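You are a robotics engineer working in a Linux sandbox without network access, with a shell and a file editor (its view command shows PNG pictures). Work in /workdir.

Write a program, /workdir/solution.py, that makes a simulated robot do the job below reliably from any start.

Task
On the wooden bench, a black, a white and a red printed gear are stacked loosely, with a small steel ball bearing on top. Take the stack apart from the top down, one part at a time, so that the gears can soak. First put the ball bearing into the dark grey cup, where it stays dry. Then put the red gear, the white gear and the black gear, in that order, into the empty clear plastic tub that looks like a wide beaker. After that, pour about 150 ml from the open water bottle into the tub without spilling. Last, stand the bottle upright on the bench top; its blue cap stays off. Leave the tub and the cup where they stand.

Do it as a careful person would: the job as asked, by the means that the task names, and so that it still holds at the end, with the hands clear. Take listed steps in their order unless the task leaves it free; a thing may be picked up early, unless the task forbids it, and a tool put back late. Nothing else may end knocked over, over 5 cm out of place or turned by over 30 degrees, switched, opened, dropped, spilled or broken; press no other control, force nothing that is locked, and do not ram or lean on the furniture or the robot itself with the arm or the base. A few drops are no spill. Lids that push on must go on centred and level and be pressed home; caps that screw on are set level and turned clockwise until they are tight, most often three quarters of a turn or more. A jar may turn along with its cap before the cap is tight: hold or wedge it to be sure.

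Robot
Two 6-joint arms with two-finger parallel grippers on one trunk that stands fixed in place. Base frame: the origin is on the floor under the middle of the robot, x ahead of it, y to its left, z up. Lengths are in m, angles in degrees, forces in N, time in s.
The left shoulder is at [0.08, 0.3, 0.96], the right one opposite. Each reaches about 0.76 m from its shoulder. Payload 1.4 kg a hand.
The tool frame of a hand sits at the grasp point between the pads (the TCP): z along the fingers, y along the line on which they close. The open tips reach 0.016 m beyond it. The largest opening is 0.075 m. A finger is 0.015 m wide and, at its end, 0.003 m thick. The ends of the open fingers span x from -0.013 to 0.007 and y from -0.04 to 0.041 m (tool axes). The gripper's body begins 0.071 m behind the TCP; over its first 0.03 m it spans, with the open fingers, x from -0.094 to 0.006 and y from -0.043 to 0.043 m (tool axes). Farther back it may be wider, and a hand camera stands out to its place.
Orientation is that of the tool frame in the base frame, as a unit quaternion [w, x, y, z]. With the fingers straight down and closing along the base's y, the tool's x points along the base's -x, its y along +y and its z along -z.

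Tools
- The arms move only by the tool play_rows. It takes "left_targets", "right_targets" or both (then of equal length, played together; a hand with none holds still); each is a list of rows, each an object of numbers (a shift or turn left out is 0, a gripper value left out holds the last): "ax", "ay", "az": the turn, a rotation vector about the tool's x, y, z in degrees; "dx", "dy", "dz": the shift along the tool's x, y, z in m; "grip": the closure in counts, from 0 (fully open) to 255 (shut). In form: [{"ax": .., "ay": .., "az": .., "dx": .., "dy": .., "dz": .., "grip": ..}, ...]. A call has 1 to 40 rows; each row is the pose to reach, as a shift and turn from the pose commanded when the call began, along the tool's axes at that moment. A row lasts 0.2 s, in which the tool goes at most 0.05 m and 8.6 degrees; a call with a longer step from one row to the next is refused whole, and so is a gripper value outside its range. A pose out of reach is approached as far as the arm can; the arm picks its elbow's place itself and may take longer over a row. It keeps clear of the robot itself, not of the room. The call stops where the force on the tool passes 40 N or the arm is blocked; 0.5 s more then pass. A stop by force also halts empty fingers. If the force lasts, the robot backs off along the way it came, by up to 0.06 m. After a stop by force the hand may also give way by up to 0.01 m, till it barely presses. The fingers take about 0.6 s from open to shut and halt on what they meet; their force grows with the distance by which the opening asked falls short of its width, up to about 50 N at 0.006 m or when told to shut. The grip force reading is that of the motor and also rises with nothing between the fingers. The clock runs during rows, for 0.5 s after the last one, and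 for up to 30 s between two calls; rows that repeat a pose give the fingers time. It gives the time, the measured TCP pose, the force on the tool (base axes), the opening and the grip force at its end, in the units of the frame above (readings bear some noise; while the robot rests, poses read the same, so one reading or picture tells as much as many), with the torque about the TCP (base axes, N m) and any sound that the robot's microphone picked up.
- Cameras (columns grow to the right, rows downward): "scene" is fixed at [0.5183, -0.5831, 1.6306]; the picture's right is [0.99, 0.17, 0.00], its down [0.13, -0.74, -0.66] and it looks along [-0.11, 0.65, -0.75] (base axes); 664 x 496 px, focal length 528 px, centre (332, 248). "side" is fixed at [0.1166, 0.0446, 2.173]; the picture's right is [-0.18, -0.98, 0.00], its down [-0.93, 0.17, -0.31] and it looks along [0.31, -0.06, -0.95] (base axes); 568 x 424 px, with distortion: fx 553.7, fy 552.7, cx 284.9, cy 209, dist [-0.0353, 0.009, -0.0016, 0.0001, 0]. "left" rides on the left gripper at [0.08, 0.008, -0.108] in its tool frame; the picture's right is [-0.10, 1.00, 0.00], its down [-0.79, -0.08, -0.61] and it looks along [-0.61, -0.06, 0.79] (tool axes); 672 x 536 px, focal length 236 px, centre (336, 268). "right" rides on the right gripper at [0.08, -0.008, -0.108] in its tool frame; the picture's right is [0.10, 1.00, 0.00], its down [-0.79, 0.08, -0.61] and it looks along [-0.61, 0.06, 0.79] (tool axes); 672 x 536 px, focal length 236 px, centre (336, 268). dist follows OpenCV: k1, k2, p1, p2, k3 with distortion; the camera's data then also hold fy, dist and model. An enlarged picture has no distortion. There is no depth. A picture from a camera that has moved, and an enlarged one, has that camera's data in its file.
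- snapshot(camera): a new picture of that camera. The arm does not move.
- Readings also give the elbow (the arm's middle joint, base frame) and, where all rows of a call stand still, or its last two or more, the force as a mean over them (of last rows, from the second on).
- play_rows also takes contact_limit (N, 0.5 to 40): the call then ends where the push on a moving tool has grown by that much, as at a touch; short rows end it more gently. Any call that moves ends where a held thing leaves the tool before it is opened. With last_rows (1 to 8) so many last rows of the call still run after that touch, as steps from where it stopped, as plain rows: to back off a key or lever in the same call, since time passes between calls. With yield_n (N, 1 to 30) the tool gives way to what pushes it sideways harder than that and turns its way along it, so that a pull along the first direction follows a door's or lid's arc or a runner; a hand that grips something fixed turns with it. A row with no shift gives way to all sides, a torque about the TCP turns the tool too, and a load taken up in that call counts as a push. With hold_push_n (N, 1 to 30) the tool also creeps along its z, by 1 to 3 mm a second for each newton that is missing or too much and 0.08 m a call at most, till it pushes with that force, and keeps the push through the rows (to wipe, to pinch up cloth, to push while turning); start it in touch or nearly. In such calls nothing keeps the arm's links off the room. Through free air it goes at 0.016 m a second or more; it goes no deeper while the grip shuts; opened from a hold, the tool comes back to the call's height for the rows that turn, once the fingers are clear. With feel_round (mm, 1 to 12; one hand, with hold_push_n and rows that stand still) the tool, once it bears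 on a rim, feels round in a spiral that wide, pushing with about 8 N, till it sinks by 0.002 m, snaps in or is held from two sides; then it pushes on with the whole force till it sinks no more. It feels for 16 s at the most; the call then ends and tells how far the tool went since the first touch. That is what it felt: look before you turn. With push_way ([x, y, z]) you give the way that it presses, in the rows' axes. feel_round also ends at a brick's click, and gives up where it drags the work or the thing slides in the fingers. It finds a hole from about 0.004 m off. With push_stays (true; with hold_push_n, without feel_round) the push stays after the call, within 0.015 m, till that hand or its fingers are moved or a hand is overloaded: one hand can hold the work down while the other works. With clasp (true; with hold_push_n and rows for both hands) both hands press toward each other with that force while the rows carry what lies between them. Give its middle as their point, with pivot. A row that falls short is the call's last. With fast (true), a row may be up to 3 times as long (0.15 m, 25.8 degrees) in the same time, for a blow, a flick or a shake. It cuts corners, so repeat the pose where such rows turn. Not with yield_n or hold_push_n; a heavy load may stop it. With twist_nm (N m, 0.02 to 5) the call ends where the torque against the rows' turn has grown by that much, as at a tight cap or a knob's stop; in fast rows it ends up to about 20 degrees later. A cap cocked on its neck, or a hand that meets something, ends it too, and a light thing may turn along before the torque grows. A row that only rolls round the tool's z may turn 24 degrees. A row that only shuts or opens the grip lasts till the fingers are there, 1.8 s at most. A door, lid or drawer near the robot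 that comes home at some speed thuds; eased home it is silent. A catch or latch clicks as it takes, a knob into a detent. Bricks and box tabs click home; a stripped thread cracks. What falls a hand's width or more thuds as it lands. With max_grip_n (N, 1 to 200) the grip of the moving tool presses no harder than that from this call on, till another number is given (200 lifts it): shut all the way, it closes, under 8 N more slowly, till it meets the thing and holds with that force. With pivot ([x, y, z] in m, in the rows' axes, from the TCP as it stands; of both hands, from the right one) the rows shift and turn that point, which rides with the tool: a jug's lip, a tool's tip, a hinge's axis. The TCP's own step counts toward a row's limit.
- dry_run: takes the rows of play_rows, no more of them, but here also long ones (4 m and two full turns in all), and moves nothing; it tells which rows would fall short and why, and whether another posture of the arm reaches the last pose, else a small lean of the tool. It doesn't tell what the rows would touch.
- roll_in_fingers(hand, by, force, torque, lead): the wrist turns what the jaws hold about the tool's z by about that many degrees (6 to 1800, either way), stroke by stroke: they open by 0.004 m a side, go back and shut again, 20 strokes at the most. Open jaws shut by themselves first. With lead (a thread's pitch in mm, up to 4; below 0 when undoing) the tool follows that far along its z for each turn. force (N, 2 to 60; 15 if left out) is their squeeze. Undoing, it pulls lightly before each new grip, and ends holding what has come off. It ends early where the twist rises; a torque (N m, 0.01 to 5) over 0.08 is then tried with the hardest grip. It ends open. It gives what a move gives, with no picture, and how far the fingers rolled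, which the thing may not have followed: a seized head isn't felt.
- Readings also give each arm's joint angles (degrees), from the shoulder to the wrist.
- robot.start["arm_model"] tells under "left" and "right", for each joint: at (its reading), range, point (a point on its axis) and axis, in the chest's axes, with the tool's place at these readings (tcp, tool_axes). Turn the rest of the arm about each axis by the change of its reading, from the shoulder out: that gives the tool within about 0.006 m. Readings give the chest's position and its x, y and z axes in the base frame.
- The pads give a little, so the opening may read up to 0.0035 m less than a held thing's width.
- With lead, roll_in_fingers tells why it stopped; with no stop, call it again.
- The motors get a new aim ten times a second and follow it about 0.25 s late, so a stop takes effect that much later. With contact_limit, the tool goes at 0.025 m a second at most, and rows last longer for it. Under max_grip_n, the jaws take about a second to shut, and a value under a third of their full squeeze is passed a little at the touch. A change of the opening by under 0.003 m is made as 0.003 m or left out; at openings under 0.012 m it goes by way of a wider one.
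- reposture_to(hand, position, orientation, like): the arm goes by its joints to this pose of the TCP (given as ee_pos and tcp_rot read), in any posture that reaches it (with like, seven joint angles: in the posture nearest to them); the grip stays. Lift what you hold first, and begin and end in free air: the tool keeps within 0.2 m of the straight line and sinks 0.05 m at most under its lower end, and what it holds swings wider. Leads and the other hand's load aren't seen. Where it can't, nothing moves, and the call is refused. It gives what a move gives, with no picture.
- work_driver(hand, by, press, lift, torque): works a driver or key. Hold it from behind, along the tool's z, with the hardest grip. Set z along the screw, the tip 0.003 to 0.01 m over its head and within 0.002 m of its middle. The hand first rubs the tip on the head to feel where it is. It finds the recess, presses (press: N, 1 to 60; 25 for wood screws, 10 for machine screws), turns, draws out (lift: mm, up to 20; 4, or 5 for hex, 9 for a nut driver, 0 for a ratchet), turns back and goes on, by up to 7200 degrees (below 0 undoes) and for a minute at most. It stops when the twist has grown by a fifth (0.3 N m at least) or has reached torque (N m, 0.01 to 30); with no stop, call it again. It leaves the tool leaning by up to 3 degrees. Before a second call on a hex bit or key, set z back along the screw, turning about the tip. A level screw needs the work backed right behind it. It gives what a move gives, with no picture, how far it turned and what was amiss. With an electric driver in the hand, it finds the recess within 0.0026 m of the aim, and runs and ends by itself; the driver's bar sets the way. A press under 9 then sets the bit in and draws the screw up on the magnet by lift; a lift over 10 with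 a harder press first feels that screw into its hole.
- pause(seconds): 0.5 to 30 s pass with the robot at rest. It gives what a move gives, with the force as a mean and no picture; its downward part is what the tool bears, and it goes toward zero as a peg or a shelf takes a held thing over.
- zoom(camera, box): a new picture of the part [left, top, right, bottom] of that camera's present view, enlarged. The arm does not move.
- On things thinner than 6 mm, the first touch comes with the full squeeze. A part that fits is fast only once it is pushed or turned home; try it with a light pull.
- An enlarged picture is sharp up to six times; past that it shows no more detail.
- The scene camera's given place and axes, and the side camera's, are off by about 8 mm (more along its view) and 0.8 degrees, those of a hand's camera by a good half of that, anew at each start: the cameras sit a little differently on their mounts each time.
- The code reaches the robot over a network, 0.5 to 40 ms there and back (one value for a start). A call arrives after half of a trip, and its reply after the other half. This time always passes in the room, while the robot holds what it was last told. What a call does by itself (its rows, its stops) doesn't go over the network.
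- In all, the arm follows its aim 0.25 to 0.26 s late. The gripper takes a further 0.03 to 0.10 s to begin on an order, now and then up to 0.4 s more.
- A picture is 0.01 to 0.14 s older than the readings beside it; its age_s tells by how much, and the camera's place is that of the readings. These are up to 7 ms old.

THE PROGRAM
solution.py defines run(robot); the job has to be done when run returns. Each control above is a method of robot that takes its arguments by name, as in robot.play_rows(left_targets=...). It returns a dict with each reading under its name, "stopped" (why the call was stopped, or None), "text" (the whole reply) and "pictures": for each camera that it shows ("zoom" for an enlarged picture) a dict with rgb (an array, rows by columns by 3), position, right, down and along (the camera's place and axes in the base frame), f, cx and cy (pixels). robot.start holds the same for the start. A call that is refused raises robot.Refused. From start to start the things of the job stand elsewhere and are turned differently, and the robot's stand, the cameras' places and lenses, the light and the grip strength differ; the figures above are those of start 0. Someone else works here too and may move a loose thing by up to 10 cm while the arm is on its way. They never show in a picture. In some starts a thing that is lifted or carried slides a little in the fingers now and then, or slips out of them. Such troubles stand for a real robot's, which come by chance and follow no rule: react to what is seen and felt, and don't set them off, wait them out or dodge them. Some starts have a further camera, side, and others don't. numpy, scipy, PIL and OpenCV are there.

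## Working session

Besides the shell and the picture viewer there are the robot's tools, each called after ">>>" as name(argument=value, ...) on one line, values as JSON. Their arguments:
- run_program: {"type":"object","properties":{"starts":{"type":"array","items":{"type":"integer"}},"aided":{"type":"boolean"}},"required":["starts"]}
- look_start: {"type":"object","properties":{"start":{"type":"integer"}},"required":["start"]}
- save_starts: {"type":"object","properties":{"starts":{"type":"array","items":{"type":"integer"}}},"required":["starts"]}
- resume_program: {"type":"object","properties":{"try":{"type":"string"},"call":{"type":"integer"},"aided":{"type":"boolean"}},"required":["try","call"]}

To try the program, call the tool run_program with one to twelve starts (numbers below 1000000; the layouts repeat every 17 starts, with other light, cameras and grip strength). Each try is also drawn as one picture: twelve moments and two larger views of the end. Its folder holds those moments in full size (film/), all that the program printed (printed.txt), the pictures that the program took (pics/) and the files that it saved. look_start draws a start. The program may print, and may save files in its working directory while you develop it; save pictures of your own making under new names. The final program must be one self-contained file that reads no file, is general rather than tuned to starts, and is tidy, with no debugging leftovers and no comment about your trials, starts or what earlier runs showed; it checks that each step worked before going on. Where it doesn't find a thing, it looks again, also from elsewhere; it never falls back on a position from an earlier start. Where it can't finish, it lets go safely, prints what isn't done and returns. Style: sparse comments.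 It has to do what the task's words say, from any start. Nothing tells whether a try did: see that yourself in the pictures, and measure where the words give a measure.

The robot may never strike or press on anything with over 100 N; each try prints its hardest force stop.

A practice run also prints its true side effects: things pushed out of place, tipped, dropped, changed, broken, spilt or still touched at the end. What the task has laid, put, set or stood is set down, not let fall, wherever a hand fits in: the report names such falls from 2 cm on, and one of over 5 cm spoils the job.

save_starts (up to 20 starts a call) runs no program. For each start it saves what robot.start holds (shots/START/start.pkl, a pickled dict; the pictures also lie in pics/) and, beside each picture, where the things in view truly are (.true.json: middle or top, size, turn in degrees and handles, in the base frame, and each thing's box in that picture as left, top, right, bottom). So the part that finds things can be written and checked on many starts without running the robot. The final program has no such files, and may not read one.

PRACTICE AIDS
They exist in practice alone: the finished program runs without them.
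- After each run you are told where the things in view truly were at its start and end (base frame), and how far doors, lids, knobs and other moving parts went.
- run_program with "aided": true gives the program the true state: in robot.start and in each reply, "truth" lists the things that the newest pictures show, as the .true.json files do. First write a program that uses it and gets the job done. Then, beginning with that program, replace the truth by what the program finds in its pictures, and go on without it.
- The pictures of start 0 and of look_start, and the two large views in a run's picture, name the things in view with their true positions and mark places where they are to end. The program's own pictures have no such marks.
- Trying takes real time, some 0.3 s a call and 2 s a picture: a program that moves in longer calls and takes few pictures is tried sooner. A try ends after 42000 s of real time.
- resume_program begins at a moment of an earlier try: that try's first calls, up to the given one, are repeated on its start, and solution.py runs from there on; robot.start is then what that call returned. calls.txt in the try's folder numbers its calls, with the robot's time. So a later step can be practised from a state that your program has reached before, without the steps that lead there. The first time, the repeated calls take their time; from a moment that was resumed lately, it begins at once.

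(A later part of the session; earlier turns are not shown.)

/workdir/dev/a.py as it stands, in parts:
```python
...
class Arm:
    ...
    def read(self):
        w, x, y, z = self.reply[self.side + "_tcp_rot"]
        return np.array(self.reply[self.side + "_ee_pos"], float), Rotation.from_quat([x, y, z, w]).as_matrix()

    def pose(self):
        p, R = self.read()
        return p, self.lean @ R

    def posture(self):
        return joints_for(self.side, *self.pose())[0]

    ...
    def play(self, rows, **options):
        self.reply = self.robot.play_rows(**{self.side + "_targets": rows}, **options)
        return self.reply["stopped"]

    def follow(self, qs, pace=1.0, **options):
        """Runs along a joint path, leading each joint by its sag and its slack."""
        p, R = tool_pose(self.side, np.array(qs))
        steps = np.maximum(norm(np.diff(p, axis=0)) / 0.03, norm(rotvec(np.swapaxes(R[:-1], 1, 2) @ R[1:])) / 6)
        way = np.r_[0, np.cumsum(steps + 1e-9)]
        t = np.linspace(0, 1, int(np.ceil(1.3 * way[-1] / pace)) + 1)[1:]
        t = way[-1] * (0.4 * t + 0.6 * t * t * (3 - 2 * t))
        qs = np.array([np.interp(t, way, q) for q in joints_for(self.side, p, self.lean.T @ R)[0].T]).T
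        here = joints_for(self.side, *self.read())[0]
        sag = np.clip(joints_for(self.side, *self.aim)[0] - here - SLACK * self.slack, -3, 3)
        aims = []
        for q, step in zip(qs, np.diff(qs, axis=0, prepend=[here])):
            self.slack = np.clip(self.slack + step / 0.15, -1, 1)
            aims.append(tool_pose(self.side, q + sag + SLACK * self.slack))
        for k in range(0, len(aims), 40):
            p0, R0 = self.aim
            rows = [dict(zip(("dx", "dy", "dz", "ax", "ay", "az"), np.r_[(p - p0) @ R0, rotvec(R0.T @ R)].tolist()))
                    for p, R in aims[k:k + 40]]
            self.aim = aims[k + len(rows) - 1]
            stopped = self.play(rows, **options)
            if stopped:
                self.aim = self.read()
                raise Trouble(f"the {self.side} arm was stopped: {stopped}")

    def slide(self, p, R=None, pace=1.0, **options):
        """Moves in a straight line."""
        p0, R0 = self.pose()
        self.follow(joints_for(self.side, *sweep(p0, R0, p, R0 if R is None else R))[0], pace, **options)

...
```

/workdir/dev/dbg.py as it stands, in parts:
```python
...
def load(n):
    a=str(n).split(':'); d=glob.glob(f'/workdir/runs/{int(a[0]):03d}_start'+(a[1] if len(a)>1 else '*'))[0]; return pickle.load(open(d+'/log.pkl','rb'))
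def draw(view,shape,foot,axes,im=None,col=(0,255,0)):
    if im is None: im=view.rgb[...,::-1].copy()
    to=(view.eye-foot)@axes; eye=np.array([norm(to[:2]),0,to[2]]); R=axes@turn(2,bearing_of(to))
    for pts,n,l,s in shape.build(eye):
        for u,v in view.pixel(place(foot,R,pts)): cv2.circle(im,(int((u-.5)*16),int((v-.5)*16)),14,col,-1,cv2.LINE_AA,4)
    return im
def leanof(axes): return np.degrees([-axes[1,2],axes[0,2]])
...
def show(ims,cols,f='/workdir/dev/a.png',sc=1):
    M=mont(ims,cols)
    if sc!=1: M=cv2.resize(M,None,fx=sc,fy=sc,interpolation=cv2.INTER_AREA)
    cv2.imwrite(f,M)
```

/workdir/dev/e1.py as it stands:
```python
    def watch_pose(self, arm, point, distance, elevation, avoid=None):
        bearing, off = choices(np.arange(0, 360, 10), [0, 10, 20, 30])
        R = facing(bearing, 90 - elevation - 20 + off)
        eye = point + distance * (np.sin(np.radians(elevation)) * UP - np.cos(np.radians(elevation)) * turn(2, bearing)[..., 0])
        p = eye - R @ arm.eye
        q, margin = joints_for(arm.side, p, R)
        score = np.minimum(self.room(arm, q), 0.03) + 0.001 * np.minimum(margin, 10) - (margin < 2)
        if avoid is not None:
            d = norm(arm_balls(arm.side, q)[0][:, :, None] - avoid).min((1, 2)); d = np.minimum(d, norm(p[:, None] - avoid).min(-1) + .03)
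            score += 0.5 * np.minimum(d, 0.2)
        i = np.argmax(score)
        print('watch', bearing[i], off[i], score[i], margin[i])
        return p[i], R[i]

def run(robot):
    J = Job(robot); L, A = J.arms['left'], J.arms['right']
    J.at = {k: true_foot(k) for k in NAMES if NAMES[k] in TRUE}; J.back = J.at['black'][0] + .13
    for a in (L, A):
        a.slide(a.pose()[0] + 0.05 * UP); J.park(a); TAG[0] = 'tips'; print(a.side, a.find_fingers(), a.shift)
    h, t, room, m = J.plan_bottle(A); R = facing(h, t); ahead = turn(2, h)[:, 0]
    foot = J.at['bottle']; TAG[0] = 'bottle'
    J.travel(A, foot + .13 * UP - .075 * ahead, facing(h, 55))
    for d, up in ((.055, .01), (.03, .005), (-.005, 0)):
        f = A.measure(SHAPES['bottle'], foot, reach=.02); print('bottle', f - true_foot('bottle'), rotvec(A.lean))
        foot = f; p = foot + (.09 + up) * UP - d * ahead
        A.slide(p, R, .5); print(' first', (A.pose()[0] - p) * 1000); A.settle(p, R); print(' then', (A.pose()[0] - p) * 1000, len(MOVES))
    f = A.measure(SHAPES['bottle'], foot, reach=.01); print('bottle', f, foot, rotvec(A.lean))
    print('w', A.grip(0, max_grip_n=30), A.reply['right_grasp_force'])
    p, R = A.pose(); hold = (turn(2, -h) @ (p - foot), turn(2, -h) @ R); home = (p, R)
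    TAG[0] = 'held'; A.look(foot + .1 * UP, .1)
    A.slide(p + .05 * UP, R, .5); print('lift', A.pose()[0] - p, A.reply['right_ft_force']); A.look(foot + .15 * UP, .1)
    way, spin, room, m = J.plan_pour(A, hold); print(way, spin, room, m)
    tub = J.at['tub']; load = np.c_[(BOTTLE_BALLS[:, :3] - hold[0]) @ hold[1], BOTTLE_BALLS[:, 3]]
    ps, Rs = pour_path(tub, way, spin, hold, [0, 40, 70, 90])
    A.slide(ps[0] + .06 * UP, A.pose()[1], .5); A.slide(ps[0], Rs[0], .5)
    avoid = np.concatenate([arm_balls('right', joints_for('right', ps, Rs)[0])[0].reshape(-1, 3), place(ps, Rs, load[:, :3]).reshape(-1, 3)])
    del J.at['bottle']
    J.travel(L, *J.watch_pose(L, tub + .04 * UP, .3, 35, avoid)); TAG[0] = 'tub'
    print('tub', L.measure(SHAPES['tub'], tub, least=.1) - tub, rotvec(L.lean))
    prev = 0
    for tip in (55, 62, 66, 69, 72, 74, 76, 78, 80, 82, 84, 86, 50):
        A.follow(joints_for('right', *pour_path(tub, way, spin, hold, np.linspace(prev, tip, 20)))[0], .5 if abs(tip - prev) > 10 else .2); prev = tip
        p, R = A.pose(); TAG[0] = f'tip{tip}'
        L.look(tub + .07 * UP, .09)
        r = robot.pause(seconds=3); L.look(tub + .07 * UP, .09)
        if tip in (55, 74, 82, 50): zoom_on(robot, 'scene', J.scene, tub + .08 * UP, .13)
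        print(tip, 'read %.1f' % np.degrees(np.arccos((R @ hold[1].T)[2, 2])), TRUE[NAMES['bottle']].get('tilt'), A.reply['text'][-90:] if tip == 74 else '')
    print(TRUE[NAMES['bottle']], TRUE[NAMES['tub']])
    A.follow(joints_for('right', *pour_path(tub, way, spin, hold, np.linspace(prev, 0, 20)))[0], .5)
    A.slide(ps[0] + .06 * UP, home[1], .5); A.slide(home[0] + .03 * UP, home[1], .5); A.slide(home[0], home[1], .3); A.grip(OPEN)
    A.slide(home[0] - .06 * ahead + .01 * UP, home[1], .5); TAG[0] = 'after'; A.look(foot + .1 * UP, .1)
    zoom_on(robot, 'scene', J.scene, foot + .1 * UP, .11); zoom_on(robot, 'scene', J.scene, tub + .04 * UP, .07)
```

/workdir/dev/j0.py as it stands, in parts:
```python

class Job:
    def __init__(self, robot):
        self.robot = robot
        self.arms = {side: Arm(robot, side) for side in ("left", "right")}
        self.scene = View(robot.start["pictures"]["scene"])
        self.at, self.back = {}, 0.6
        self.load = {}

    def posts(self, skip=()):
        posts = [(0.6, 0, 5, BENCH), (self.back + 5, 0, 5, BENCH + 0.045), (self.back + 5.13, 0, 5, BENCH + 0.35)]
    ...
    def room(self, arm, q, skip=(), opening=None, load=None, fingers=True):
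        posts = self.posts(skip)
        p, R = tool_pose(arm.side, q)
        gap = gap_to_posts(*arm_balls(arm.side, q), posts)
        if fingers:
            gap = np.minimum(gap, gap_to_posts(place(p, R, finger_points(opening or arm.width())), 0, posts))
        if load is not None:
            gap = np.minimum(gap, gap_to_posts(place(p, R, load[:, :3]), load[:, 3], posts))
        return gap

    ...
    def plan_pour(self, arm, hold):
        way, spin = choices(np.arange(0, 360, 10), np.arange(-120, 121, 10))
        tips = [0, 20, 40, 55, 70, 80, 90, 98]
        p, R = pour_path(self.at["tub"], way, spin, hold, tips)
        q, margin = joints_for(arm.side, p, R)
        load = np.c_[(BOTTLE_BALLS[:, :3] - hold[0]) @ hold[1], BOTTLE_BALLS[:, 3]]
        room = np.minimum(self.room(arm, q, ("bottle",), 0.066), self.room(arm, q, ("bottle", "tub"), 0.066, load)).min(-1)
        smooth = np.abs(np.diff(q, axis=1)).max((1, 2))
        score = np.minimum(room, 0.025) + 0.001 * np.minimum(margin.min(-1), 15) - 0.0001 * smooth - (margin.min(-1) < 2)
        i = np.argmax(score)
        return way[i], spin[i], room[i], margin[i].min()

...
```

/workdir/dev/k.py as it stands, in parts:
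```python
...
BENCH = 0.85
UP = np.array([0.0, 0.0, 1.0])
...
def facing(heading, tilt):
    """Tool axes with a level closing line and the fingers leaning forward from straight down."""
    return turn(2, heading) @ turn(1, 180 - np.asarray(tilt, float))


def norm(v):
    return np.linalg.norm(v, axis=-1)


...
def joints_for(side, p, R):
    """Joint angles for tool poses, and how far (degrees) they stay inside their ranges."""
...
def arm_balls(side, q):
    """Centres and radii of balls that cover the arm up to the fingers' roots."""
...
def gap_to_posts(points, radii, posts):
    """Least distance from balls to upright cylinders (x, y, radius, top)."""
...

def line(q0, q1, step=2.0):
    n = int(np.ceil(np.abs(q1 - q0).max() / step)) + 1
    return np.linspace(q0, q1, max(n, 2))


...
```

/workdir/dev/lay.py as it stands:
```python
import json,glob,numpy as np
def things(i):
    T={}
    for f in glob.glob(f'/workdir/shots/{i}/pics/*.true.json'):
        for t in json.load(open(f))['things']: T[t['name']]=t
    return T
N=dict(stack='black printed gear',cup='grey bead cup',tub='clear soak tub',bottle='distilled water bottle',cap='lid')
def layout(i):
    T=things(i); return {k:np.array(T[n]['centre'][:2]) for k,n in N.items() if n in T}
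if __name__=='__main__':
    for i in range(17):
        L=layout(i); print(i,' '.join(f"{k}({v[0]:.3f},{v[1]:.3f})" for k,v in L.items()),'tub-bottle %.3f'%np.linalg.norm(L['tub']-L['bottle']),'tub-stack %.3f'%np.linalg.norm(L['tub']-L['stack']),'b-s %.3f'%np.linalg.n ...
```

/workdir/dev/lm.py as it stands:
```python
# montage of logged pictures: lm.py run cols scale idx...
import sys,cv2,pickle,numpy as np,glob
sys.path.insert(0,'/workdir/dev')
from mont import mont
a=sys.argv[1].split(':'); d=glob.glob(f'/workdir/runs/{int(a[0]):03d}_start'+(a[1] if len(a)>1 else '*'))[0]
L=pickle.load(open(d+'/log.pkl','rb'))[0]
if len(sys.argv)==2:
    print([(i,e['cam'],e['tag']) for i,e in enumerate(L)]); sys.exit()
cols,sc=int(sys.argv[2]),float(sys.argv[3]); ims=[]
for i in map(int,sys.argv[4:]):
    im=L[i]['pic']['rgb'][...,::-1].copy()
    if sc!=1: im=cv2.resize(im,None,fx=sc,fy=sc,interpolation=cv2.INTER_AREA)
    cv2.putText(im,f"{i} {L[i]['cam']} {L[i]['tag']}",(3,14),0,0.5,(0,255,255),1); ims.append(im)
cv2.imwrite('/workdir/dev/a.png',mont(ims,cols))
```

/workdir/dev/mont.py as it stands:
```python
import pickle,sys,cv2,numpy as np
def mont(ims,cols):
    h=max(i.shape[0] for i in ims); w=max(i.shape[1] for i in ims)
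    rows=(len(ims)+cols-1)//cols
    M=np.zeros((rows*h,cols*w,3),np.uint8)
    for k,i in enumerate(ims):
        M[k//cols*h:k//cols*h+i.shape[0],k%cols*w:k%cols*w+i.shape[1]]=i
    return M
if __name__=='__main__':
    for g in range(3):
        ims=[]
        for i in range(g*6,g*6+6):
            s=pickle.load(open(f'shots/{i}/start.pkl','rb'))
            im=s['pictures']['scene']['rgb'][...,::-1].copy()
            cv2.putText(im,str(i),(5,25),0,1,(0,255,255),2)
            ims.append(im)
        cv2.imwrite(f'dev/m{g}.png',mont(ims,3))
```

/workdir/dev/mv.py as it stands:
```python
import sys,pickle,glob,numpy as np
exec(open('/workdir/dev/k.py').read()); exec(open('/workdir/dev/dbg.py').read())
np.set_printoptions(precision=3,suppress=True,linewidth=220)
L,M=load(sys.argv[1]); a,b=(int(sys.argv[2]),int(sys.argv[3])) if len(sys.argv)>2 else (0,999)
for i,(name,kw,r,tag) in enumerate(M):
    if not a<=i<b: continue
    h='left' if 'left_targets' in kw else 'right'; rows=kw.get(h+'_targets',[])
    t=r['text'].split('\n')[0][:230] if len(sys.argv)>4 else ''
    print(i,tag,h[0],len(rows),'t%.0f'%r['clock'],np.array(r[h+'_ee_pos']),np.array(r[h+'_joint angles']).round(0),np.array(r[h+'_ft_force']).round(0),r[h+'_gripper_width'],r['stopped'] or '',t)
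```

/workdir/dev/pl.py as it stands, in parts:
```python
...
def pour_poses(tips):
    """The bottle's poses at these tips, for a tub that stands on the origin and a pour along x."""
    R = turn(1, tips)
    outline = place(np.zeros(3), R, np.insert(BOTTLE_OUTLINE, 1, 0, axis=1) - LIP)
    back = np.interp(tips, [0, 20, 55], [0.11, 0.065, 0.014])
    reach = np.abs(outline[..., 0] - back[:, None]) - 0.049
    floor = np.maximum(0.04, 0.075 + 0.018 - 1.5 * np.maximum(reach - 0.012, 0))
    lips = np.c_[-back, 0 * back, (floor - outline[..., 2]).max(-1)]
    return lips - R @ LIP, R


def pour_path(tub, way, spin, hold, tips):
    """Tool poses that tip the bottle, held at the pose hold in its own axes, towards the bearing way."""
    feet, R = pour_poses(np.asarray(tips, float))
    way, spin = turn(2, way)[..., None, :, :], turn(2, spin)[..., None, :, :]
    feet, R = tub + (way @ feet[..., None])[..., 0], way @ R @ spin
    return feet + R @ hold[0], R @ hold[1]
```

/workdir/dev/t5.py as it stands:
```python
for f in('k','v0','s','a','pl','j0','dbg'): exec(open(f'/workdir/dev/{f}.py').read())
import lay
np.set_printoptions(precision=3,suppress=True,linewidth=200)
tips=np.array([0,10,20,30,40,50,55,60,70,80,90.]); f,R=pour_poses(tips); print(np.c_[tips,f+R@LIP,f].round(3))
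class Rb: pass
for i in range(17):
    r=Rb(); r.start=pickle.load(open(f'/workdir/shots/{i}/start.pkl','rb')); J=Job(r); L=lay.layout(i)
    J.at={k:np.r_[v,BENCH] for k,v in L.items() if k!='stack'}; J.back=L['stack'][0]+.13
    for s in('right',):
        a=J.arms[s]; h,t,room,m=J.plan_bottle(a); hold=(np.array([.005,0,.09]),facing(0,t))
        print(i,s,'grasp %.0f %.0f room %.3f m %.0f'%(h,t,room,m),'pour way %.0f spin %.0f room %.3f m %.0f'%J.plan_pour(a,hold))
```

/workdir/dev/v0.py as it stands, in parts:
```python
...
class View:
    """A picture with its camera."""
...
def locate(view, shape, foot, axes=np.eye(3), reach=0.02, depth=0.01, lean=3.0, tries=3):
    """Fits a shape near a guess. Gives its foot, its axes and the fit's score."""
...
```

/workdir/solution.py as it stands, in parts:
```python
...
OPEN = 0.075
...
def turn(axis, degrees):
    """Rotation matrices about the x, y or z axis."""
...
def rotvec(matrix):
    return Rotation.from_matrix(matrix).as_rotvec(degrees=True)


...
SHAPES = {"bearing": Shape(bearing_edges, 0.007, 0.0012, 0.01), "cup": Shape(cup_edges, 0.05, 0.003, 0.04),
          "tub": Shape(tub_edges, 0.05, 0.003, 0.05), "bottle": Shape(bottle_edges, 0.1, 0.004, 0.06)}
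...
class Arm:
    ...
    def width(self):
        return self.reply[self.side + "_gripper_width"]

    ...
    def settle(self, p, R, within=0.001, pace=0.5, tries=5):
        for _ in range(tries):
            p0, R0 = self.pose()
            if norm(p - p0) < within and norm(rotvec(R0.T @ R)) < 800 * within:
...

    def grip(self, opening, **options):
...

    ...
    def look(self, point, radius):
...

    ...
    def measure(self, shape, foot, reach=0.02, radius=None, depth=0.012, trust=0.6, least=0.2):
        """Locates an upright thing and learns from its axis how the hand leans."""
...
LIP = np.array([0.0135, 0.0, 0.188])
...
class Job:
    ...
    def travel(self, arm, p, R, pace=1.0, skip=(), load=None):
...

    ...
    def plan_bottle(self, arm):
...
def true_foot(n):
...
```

```bash
cd /workdir; python3 - <<'E'
import re
p='dev/a.py'; s=open(p).read()
s=s.replace('''        return self.reply["stopped"]
''','''        return self.reply["stopped"] or ("out of reach" in self.reply["text"] and "out of reach")
''').replace("self.slack, -3, 3)","self.slack, -7, 7)")
open(p,'w').write(s)
p='dev/j0.py'; s=open(p).read()
s=s.replace('''        gap = gap_to_posts(*arm_balls(arm.side, q), posts)
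''','''        balls, radii = arm_balls(arm.side, q)
        other = self.arms["left" if arm.side == "right" else "right"]
        gap = np.minimum(gap_to_posts(balls, radii, posts),
                         gap_to_balls(balls, radii, *arm_balls(other.side, other.posture())) - 0.06)
''')
s=s.replace("np.arange(0, 360, 10), np.arange(-120, 121, 10)","np.arange(0, 181, 10), np.arange(-120, 121, 10)").replace("- 0.0001 * smooth","- 0.0001 * smooth - 0.00005 * np.abs(way - 90) + PREF * np.abs(spin)")
s=s.replace("class Job:","PREF=0\nclass Job:")
open(p,'w').write(s)
p='dev/k.py'; s=open(p).read()
s=s.replace('''def line(q0''','''def gap_to_balls(points, radii, others, other_radii):
    squares = (points ** 2).sum(-1)[..., None] + (others ** 2).sum(-1) - 2 * points @ others.T
    return (np.sqrt(np.maximum(squares, 0)) - radii[:, None] - other_radii).min((-2, -1))


def line(q0''')
open(p,'w').write(s)
p='dev/e1.py'; s=open(p).read()
s=s.replace("d = norm(arm_balls(arm.side, q)[0][:, :, None] - avoid).min((1, 2)); d = np.minimum(d, norm(p[:, None] - avoid).min(-1) + .03)\n            score += 0.5 * np.minimum(d, 0.2)","d = np.minimum(gap_to_balls(*arm_balls(arm.side, q), avoid, .04), gap_to_balls(p[:, None], np.array([.04]), avoid, .04))\n            score += 0.5 * np.minimum(d, 0.15)")
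s=s.replace("score[i], margin[i])","score[i], margin[i], d[i])")
s=s.replace("A.slide(p + .05 * UP, R, .5); print('lift', A.pose()[0] - p, A.reply['right_ft_force'])","A.slide(p + .07 * UP, R, .5); print('lift', A.pose()[0] - p, joints_for('right',*A.aim)[0]-joints_for('right',*A.read())[0])")
s=s.replace("    p, R = A.pose(); hold =","    print(joints_for('right',*A.aim)[0]-joints_for('right',*A.read())[0], A.slack); p, R = A.pose(); hold =")
open(p,'w').write(s)
s=open('dev/t5.py').read()
s=s.replace("    for s in('right',):","    for a in J.arms.values():\n        sg=1 if a.side=='left' else -1; a.read=(lambda sg:lambda:(np.array([0.28, 0.4 * sg, 1.0]), facing(10 * sg, 20)))(sg)\n    for PREF in(0,.0002):\n        s='right'").replace("print(np.c_[tips,f+R@LIP,f].round(3))","")
open('dev/t5.py','w').write(s)
E
cd dev; python3 t5.py | cut -d' ' -f1,10-; cd ..;cat dev/{k,v0,s,a,pl,j0,e1,hook}.py > solution.py
```

```text
0 pour way 70 spin -20 room 0.028 m 17
0 pour way 70 spin -20 room 0.028 m 17
1 pour way 100 spin -20 room 0.028 m 16
1 pour way 100 spin -20 room 0.028 m 16
2 pour way 80 spin -20 room 0.028 m 17
2 pour way 80 spin -20 room 0.028 m 17
3 pour way 100 spin -20 room 0.028 m 15
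3 pour way 100 spin -20 room 0.028 m 15
4 pour way 90 spin -30 room 0.018 m 25
4 pour way 90 spin -30 room 0.018 m 25
5 pour way 80 spin -20 room 0.028 m 16
5 pour way 80 spin -20 room 0.028 m 16
6 pour way 100 spin -20 room 0.028 m 15
6 pour way 100 spin -20 room 0.028 m 15
7 pour way 80 spin -20 room 0.028 m 17
7 pour way 80 spin -20 room 0.028 m 17
8 pour way 80 spin -20 room 0.028 m 15
8 pour way 80 spin -20 room 0.028 m 15
9 pour way 100 spin -20 room 0.028 m 14
9 pour way 100 spin -20 room 0.028 m 14
10 pour way 90 spin -30 room 0.018 m 25
10 pour way 90 spin -30 room 0.018 m 25
11 pour way 70 spin -20 room 0.028 m 17
11 pour way 70 spin -20 room 0.028 m 17
12 pour way 100 spin -20 room 0.028 m 14
12 pour way 100 spin -20 room 0.028 m 14
13 pour way 100 spin -20 room 0.028 m 14
13 pour way 100 spin -20 room 0.028 m 14
14 pour way 100 spin -40 room 0.008 m 17
14 pour way 100 spin -40 room 0.008 m 17
15 pour way 90 spin -30 room 0.018 m 19
15 pour way 90 spin -30 room 0.018 m 19
16 pour way 90 spin -20 room 0.028 m 15
16 pour way 90 spin -20 room 0.028 m 15
```

```bash
cd /workdir/dev; cat > t6.py <<'E'
for f in('k','v0','s','a','pl','j0','dbg'): exec(open(f'/workdir/dev/{f}.py').read())
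import lay
np.set_printoptions(precision=3,suppress=True,linewidth=200)
class Rb: pass
for i in (1,14):
    r=Rb(); r.start=pickle.load(open(f'/workdir/shots/{i}/start.pkl','rb')); J=Job(r); L=lay.layout(i)
    J.at={k:np.r_[v,BENCH] for k,v in L.items() if k!='stack'}; J.back=L['stack'][0]+.13
    for a in J.arms.values():
        sg=1 if a.side=='left' else -1; a.read=(lambda sg:lambda:(np.array([0.28, 0.4 * sg, 1.0]), facing(10 * sg, 20)))(sg)
    arm=J.arms['right']; hold=(np.array([.005,0,.09]),facing(0,70))
    way,spin=np.full(8,90.),np.array([0,-15,-30,-45,-60,-75,-90,-105.])
    p,R=pour_path(J.at['tub'],way,spin,hold,[0,20,40,55,70,80,90,98]); q,m=joints_for('right',p,R)
    print(np.c_[spin,(J.room(arm,q,('bottle',),.066)*1000).round(),m.round()].astype(int)); print(q[:,5].round())
E
python3 t6.py
```

```text
[[   0   71   69   63   52   52   52   52   47   14   19   14    9    4   -3  -12  -23]
 [ -15   71   61   54   43   44   45   40   33   19   41   35   29   24   17    9    2]
 [ -30   68   53   46   36   36   36   25   18   32   52   53   47   42   36   29   22]
 [ -45   64   48   40   30   26   23   11    4   36   45   53   58   56   48   40   34]
 [ -60   62   46   39   26   16   10    0   -7   31   39   45   49   44   37   31   25]
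 [ -75   63   47   41   25    8    2   -9  -16   31   37   41   40   32   27   23   19]
 [ -90   66   50   36   18    0   -4  -15  -23   33   38   33   25   22   20   10    1]
 [-105   69   49   23   11   -6  -11  -20  -27   39   26   17   13  -13  -25  -33  -37]]
[[  30.   42.   56.   88.    9.  -60.]
 [  32.   29.   76.   68.   16.  -55.]
 [  35.   21.   93.   49.   26.  -51.]
 [  38.   15.  107.   30.   36.  -49.]
 [  41.   13.  118.    8.   47.  -50.]
 [  43.   15.  129.  -21.   57.  -57.]
 [  45.   25.  135.  -63.   64.  -74.]
 [  45.   44.  131. -110.   65.  -99.]]
[[   0   42   53   58   53   41   28   17   16  -25  -16  -16  -16  -16  -16  -18  -21]
 [ -15   65   61   60   53   51   50   39   30  -16  -16  -16  -16  -16  -16  -16  -16]
 [ -30   68   53   46   36   36   36   25   23   26   24   11    2   -3  -16  -16  -16]
 [ -45   64   48   40   30   26   23   11    4   41   46   39   35   35   32   29   27]
 [ -60   62   46   39   26   16   10    0   -7   58   58   54   52   53   47   39   32]
 [ -75   63   47   41   25    8    2   -9  -16   68   64   62   57   50   43   32   23]
 [ -90   66   50   36   18    0   -4  -15  -23   68   62   52   45   42   36   24   14]
 [-105   69   49   23   11   -6  -11  -20  -27   56   44   37   34   17    9    2   -1]]
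[[ 16.  69.  14. 100.  10. -73.]
 [ 17.  67.  14.  88.  14. -70.]
 [ 19.  67.  14.  75.  20. -68.]
 [ 20.  45.  62.  35.  26. -67.]
 [ 22.  39.  82.   7.  32. -67.]
 [ 23.  39.  94. -21.  39. -71.]
 [ 24.  45.  99. -49.  43. -77.]
 [ 24.  55.  96. -76.  46. -86.]]
```

>>> run_program(starts=[0], aided=true)

```text
start 0: the program ran to its end; ended at 44 s after 30 calls; force stops 0; side effects: water bottle is still touched; picture: runs/009_start0/film.png
truly, at the start (base frame, m): ball bearing middle [0.54, -0.03, 0.907], turned -90.0 degrees; grey bead cup middle [0.502, 0.136, 0.888], turned -101.0 degrees; red printed gear middle [0.54, -0.03, 0.894], turned -90.0 degrees; clear soak tub middle [0.488, -0.242, 0.888], turned 26.0 degrees; white printed gear middle [0.54, -0.03, 0.874], turned -90.0 degrees; black printed gear middle [0.54, -0.03, 0.857], turned -90.0 degrees; distilled water bottle middle [0.635, -0.195, 0.944], turned -22.0 degrees; finishing bench top top [0.68, 0.11, 0.85], turned -90.0 degrees; lid middle [0.6, -0.38, 0.858], turned -90.0 degrees; tools drawer middle [0.623, 0.36, 0.652], slid to 0.0 (shut 0.0, open 0.38); sponge middle [0.73, 0.24, 0.866]; support scrap middle [0.695, 0.123, 0.86], turned -97.0 degrees; kitchen scale tare button middle [0.714, 0.475, 0.869], slid to -0.0 (shut 0.0, open 0.002); yellow scrap tray middle [0.725, 0.115, 0.87], turned 0.0 degrees; support scrap middle [0.725, 0.115, 0.86], turned -88.0 degrees; support scrap middle [0.755, 0.107, 0.86], turned -79.0 degrees
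truly, at the end (base frame, m): ball bearing middle [0.54, -0.03, 0.907], turned -90.0 degrees; grey bead cup middle [0.502, 0.136, 0.888], turned -101.0 degrees; red printed gear middle [0.54, -0.03, 0.894], turned -90.0 degrees; clear soak tub middle [0.465, -0.251, 0.888], turned 13.0 degrees; white printed gear middle [0.54, -0.03, 0.874], turned -90.0 degrees; black printed gear middle [0.54, -0.03, 0.857], turned -90.0 degrees; distilled water bottle middle [0.451, -0.365, 0.986], turned 51.0 degrees; finishing bench top top [0.68, 0.11, 0.85], turned -90.0 degrees; lid middle [0.6, -0.38, 0.858], turned -90.0 degrees; white filament offcut middle [0.685, -0.46, 0.851], turned -110.0 degrees; grey printed cover plate middle [0.73, -0.395, 0.86], turned 0.0 degrees; sanding block middle [0.74, -0.29, 0.865], turned -5.0 degrees; brass insert of the green block middle [0.715, -0.1, 0.866], slid to 0.0 (shut 0.0, open 0.006); green printed block middle [0.715, -0.1, 0.857], turned -90.0 degrees; brass insert of the grey block middle [0.725, -0.18, 0.866], slid to 0.0 (shut 0.0, open 0.006); pliers middle [0.718, -0.552, 0.858], turned -82.0 degrees
truly, parts that move: tools drawer slides from 0 (shut) to 380 (open) mm: 0 at the start, 0 to 0 on the way, 0 at the end; kitchen scale tare button slides from 0 (shut) to 2 (open) mm: -0 at the start, -0 to -0 on the way, -0 at the end; brass insert of the grey block slides from 0 (shut) to 6 (open) mm: 0 at the start, 0 to 0 on the way, 0 at the end; brass insert of the green block slides from 0 (shut) to 6 (open) mm: 0 at the start, 0 to 0 on the way, 0 at the end; insert press switch turns from -35 (shut) to 35 (open) degrees: -35 at the start, -35 to -35 on the way, -35 at the end
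left 0.46902981400489807 [-0.0017  0.0002 -0.0057]
right 0.48704153299331665 [-0.0001 -0.0028 -0.0046]
bottle [0.0007 0.0032 0.0022] [-0.2214  0.9572  0.    ]
 first [-0.5411 -0.224   2.5845]
 then [1.6589 2.376  1.2845] 11
bottle [0.001  0.0018 0.0023] [-0.3076  1.546   0.0004]
 first [-0.3614 -3.212  -2.0971]
 then [-0.6614  0.388  -0.3971] 14
bottle [0.0015 0.0016 0.003 ] [-0.2793  1.4593  0.0006]
 first [-0.2536  0.8231  0.8079]
 then [ 0.7464 -0.1769  0.6079] 16
bottle [ 0.6369 -0.1964  0.8529] [ 0.6365 -0.1934  0.853 ] [-0.4526  1.2874 -0.0021]
w 0.0619 27.7
[-0.0225  0.3818 -0.1648 -0.0535 -0.0907 -0.2595] [-1.  1. -1.  1. -1. -1.]
lift [-0.0094 -0.0018  0.0365] [-0.0528 -2.1743 -2.1699 -1.985   0.3879 -0.303 ]
70 -20 0.02658768286599945 17.297663046357243
watch 280 30 0.05363369231887449 22.59748588059975 0.027267384637748977
Traceback (most recent call last):
  File "solution.py", line 680, in run
    try: _run(Spy(robot))
         ~~~~^^^^^^^^^^^^
  File "solution.py", line 635, in run
    print('tub', L.measure(SHAPES['tub'], tub, least=.1) - tub, rotvec(L.lean))
                 ~~~~~~~~~~~~~~~~~~~~~~~~~~~~~~~~~~~~~~~~^~~~~
TypeError: unsupported operand type(s) for -: 'NoneType' and 'float'
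```

```bash
cd /workdir; python3 dev/mv.py 9 16 28; python3 dev/lm.py 9; python3 - <<'E'
import cv2,pickle,numpy as np
f=cv2.imread('/workdir/runs/009_start0/film.png'); L,M=pickle.load(open('/workdir/runs/009_start0/log.pkl','rb'))
im=L[-1]['pic']['rgb'][...,::-1]; o=np.zeros((600,f.shape[1]+672,3),np.uint8); o[:,:f.shape[1]]=f[:600]; o[:536,f.shape[1]:]=im; cv2.imwrite('/workdir/dev/a.png',o)
E
```

```text
16 bottle r 1 t23 [ 0.642 -0.197  0.942] [ 20.  38.   0.  89. -11. 131.  18.] [-8. -2.  0.] 0.0619  
17 held r 7 t25 [ 0.632 -0.199  0.978] [ 20.  34.   0.  82.   5. 130.  18.] [ 3.  1. -6.] 0.0615  
18 held r 22 t31 [ 0.451 -0.354  1.056] [  1. -16.   0. 124.   6. 114.   8.] [ 3.  2. -2.] 0.0615  
19 held r 33 t38 [ 0.455 -0.362  0.981] [-28.   9.   0. 112.  28.  26. -59.] [-2.  3. -4.] 0.0615  
20 held l 28 t44 [ 0.466 -0.128  1.086] [ 38.  37.   0.  52.  33.  53. -21.] [-3.  3. -1.] 0.075  
[(0, 'left', 'tips'), (1, 'right', 'tips'), (2, 'right', 'bottle'), (3, 'right', 'bottle'), (4, 'right', 'bottle'), (5, 'right', 'bottle'), (6, 'right', 'held'), (7, 'right', 'held'), (8, 'left', 'tub')]
```

View /workdir/dev/a.png

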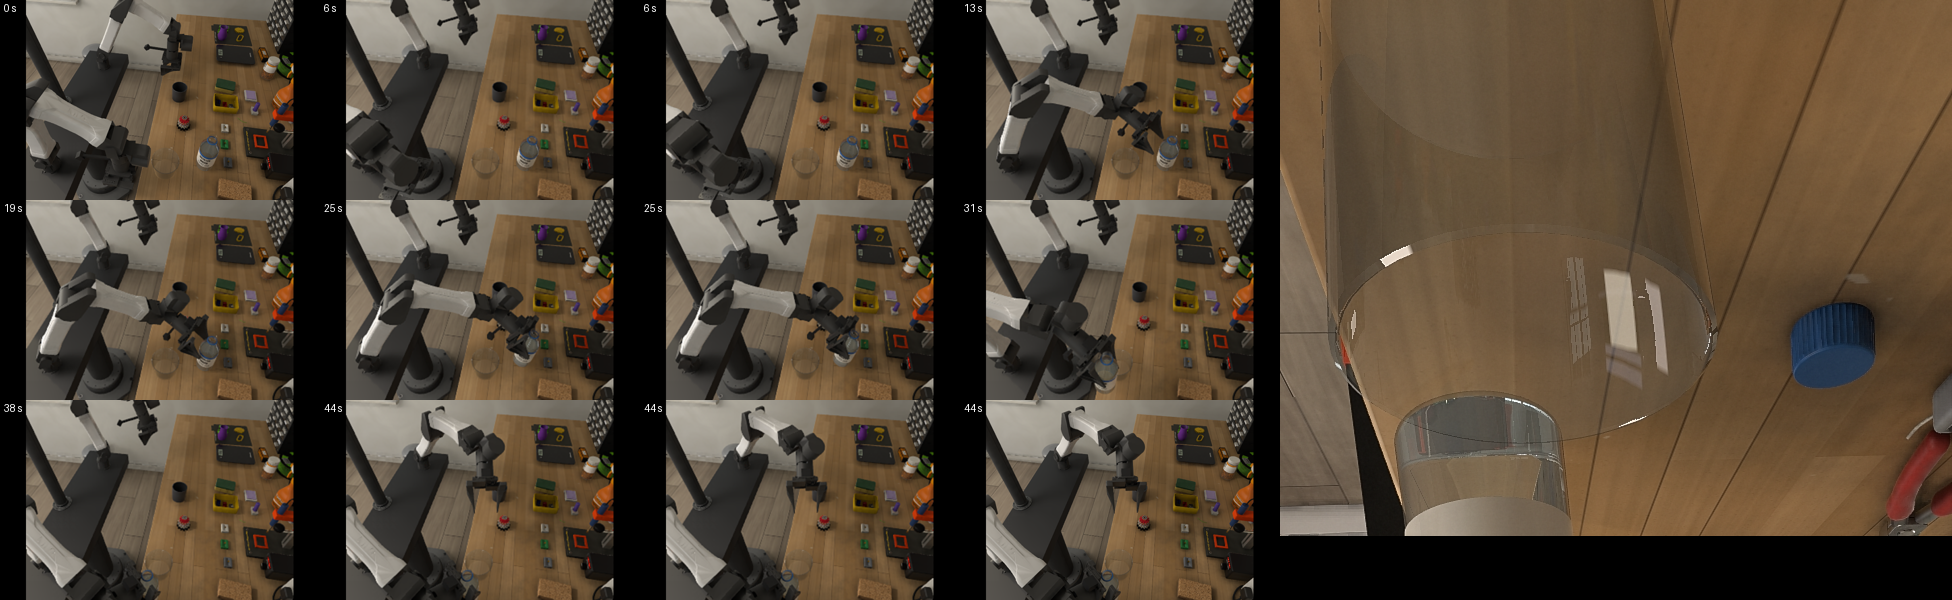

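```bash
cd /workdir; python3 - <<'E'
p='dev/pl.py'; s=open(p).read()
s=s.replace("floor = np.maximum(0.04, 0.075","floor = np.maximum(np.interp(tips, [0, 40], [0.11, 0.05])[:, None], 0.075")
open(p,'w').write(s)
p='dev/e1.py'; s=open(p).read()
s=s.replace("[0, 10, 20, 30]","[-5, 5, 12]").replace("tub + .04 * UP, .3, 35","tub + .04 * UP, .38, 35")
s=s.replace("A.slide(p + .07 * UP, R, .5)","A.slide(p + .14 * UP, R, .5)").replace("A.slide(ps[0] + .06 * UP, A.pose()[1], .5); A.slide(ps[0], Rs[0], .5)","A.slide(ps[0], Rs[0], .5)")
s=s.replace("A.slide(ps[0] + .06 * UP, home[1], .5); A.slide(home[0] + .03 * UP, home[1], .5)","A.slide(home[0] + .11 * UP, home[1], .5); A.slide(home[0] + .02 * UP, home[1], .5)")
s=s.replace("    print('tub', L.measure(SHAPES['tub'], tub, least=.1) - tub, rotvec(L.lean))","    print('tub', L.measure(SHAPES['tub'], tub, least=.1), rotvec(L.lean))")
s=s.replace("A.reply['text'][-90:] if tip == 74 else ''","(A.pose()[0] - pour_path(tub, way, spin, hold, [tip])[0][0]) * 1000")
open(p,'w').write(s)
E
cat dev/{k,v0,s,a,pl,j0,e1,hook}.py > solution.py
```

```text
(no output)
```

>>> run_program(starts=[1], aided=true)

```text
start 1: the program ran to its end; ended at 22 s after 20 calls; force stops 0; side effects: none; picture: runs/010_start1/film.png
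truly, at the start (base frame, m): ball bearing middle [0.54, 0.07, 0.907], turned -90.0 degrees; grey bead cup middle [0.506, 0.191, 0.888], turned 105.0 degrees; red printed gear middle [0.54, 0.07, 0.894], turned -90.0 degrees; clear soak tub middle [0.442, -0.042, 0.888], turned -91.0 degrees; white printed gear middle [0.54, 0.07, 0.874], turned -90.0 degrees; black printed gear middle [0.54, 0.07, 0.857], turned -90.0 degrees; distilled water bottle middle [0.504, -0.189, 0.944], turned 80.0 degrees; finishing bench top top [0.68, 0.21, 0.85], turned -90.0 degrees; lid middle [0.6, -0.28, 0.858], turned -90.0 degrees; support scrap middle [0.695, 0.223, 0.86], turned -97.0 degrees; sponge middle [0.73, 0.34, 0.866]; grey printed cover plate middle [0.73, -0.295, 0.86], turned 0.0 degrees; yellow scrap tray middle [0.725, 0.215, 0.87], turned 0.0 degrees; support scrap middle [0.725, 0.215, 0.86], turned -88.0 degrees; tools drawer middle [0.623, 0.46, 0.652], slid to 0.0 (shut 0.0, open 0.38); sanding block middle [0.74, -0.19, 0.865], turned -5.0 degrees
truly, at the end (base frame, m): ball bearing middle [0.54, 0.07, 0.907], turned -90.0 degrees; grey bead cup middle [0.506, 0.191, 0.888], turned 105.0 degrees; red printed gear middle [0.54, 0.07, 0.894], turned -90.0 degrees; clear soak tub middle [0.442, -0.042, 0.888], turned -91.0 degrees; white printed gear middle [0.54, 0.07, 0.874], turned -90.0 degrees; black printed gear middle [0.54, 0.07, 0.857], turned -90.0 degrees; distilled water bottle middle [0.491, -0.19, 0.944], turned 76.0 degrees; finishing bench top top [0.68, 0.21, 0.85], turned -90.0 degrees; lid middle [0.6, -0.28, 0.858], turned -90.0 degrees; sanding block middle [0.74, -0.19, 0.865], turned -5.0 degrees; brass insert of the grey block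 middle [0.725, -0.08, 0.866], slid to 0.0 (shut 0.0, open 0.006); grey printed block middle [0.725, -0.08, 0.857], turned -90.0 degrees; grey printed cover plate middle [0.73, -0.295, 0.86], turned 0.0 degrees; white filament offcut middle [0.685, -0.36, 0.851], turned -110.0 degrees; brass insert of the green block middle [0.715, 0.0, 0.866], slid to 0.0 (shut 0.0, open 0.006); green printed block middle [0.715, 0.0, 0.857], turned -90.0 degrees
truly, parts that move: tools drawer slides from 0 (shut) to 380 (open) mm: 0 at the start, 0 to 0 on the way, 0 at the end; brass insert of the grey block slides from 0 (shut) to 6 (open) mm: 0 at the start, 0 to 0 on the way, 0 at the end; brass insert of the green block slides from 0 (shut) to 6 (open) mm: 0 at the start, 0 to 0 on the way, 0 at the end; brass insert of the white block slides from 0 (shut) to 6 (open) mm: 0 at the start, 0 to 0 on the way, 0 at the end
left 0.4906802177429199 [ 0.0013  0.0037 -0.0068]
right 0.34999942779541016 [-0.0039  0.0009 -0.0041]
bottle [ 0.0048 -0.0014 -0.0151] [ 0.4429 -1.63    0.    ]
 first [0.0838 0.7736 0.222 ]
 then [0.0838 0.7736 0.222 ] 6
bottle [ 0.0099 -0.0004 -0.0165] [ 0.6555 -2.2192 -0.0007]
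 first [-0.5317  0.8674 -1.5333]
 then [0.8683 0.1674 0.2667] 8
bottle [ 0.0105 -0.0019 -0.016 ] [ 0.7999 -2.4698 -0.0021]
 first [-1.5916  0.1377 -0.3749]
 then [0.2084 0.5377 0.0251] 11
bottle [ 0.5139 -0.1897  0.8327] [ 0.5145 -0.1909  0.834 ] [ 0.9193 -4.8241  0.0118]
w 0.0614 25.6
[-0.0907  0.1339 -0.0673  0.0845  0.1158  0.0945] [-1.      0.7905 -0.0249  1.     -0.9997  0.5022]
Traceback (most recent call last):
  File "solution.py", line 680, in run
    try: _run(Spy(robot))
         ~~~~^^^^^^^^^^^^
  File "solution.py", line 627, in run
    A.slide(p + .14 * UP, R, .5); print('lift', A.pose()[0] - p, joints_for('right',*A.aim)[0]-joints_for('right',*A.read())[0]); A.look(foot + .15 * UP, .1)
    ~~~~~~~^^^^^^^^^^^^^^^^^^^^^
  File "solution.py", line 437, in slide
    self.follow(joints_for(self.side, *sweep(p0, R0, p, R0 if R is None else R))[0], pace, **options)
    ~~~~~~~~~~~^^^^^^^^^^^^^^^^^^^^^^^^^^^^^^^^^^^^^^^^^^^^^^^^^^^^^^^^^^^^^^^^^^^^^^^^^^^^^^^^^^^^^^
  File "solution.py", line 432, in follow
    raise Trouble(f"the {self.side} arm was stopped: {stopped}")
<run_path>.Trouble: the right arm was stopped: stopped in row 9 (right hand): the held thing left the tool; the commanded pose is now the measured one
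```

```bash
cd /workdir; python3 dev/mv.py 10 9 28; cat > dev/t7.py <<'E'
for f in('k','v0','s','dbg'): exec(open(f'/workdir/dev/{f}.py').read())
L,M=load(10); print(M[-1][2]['text'][-600:]); ims=[]
for e in L[2:6]:
    v=View(e['pic']); f,A,s=locate(v,SHAPES['bottle'],np.array([.514,-.19,.834]),reach=.015,depth=.012,lean=2); print(f,leanof(A),s); ims.append(draw(v,SHAPES['bottle'],f,A))
show(ims,4,sc=.7)
E
python3 dev/t7.py
```

```text
9 bottle r 1 t16 [ 0.521 -0.189  0.926] [ 13.  12.   0. 132. -31.  90.  -1.] [-3. -0.  0.] 0.0749  
10 bottle r 1 t17 [ 0.52  -0.189  0.924] [ 13.  12.   0. 132. -31.  89.  -0.] [-2.  1. -1.] 0.0749  
11 bottle r 1 t19 [ 0.519 -0.19   0.922] [ 13.  12.   0. 132. -31.  89.  -0.] [-1.  1.  1.] 0.0614  
12 held r 13 t22 [ 0.519 -0.19   1.029] [ 13.   1.   0. 118.  -6.  89.  -0.] [-0. -0.  0.] 0.0151 stopped in row 9 (right hand): the held thing left the tool; the commanded pose is now the measured one 
138, 0.278, 1.2139]
right_ee_pos: [0.5195, -0.1898, 1.029]
right_tcp_rot: [0.553, -0.101, 0.824, 0.068]
right_ft_force: [-0.4, -0.2, 0.5]
right_ft_torque: [-0.02, 0.08, 0.04]
right_gripper_width: 0.0151
right_grasp_force: 0.0
right_joint angles: [13.2, 0.6, 0.0, 117.7, -5.9, 89.3, -0.3]
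right_elbow: [0.0819, -0.2949, 1.2238]
right joints allow a turn about the tool's z of: [120.0, -120.0]
chest position: [0.0001, 0.0002, 0.9599]
chest axes: [[1.0, 0.0, 0.0], [0.0, 1.0, 0.0], [0.0, 0.0, 1.0]]
stopped in row 9 (right hand): the held thing left the tool; the commanded pose is now the measured one
[ 0.50285172 -0.19203353  0.83263024] [-0.74247619  2.72470314] 0.3694851706902146
[ 0.51219712 -0.19002387  0.83288777] [-0.34526345  0.97823623] 0.305265650949809
[ 0.51383485 -0.19123588  0.8338269 ] [-0.2257418   0.41642169] 0.2804013946899453
[ 0.51325339 -0.19036342  0.83424956] [-0.49661946  0.7133095 ] 0.24758928315825482
```

View /workdir/dev/a.png

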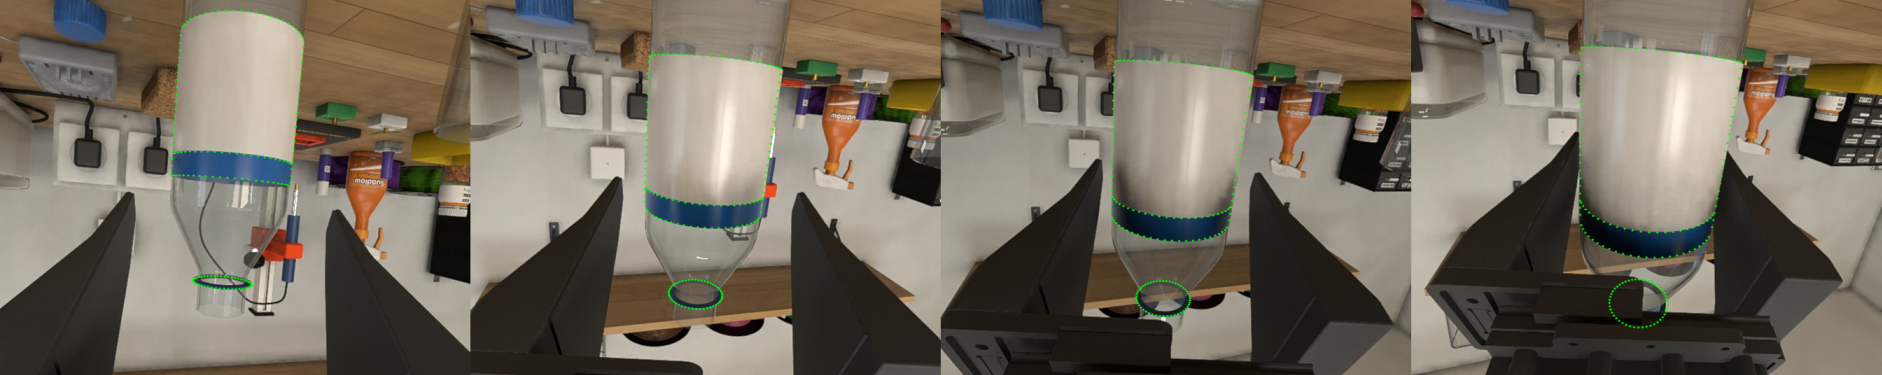

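```bash
cd /workdir; python3 - <<'E'
p='dev/e1.py'; s=open(p).read()
a=s.index("    h, t, room, m = J.plan_bottle(A)"); b=s.index("    way, spin, room, m = J.plan_pour")
s=s[:a]+'''    for attempt in range(3):
        J.at['bottle'] = true_foot('bottle')
        h, t, room, m = J.plan_bottle(A); R = facing(h, t); ahead = turn(2, h)[:, 0]
        foot = J.at['bottle']; TAG[0] = 'bottle'
        J.travel(A, foot + .13 * UP - .075 * ahead, facing(h, 55))
        for d, up in ((.055, .01), (.03, .005), (-.005, 0)):
            foot = A.measure(SHAPES['bottle'], foot, reach=.02); p = foot + (.09 + up) * UP - d * ahead
            A.slide(p, R, .5); A.settle(p, R)
        A.grip(0, max_grip_n=30)
        p, R = A.pose(); hold = (turn(2, -h) @ (p - foot), turn(2, -h) @ R); home = (p, R)
        try:
            A.slide(p + .05 * UP, R, .5); print('lift', A.pose()[0] - p, A.width(), true_foot('bottle'))
            A.slide(p + .11 * UP, R, .5); print('lift', A.pose()[0] - p, A.width(), true_foot('bottle')); break
        except Trouble as e:
            print(e, A.pose()[0] - p); A.grip(OPEN); A.slide(A.pose()[0] - .07 * ahead); A.look(foot, .2)
'''+s[b:]
open(p,'w').write(s)
E
cat dev/{k,v0,s,a,pl,j0,e1,hook}.py > solution.py
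```

```text
(no output)
```

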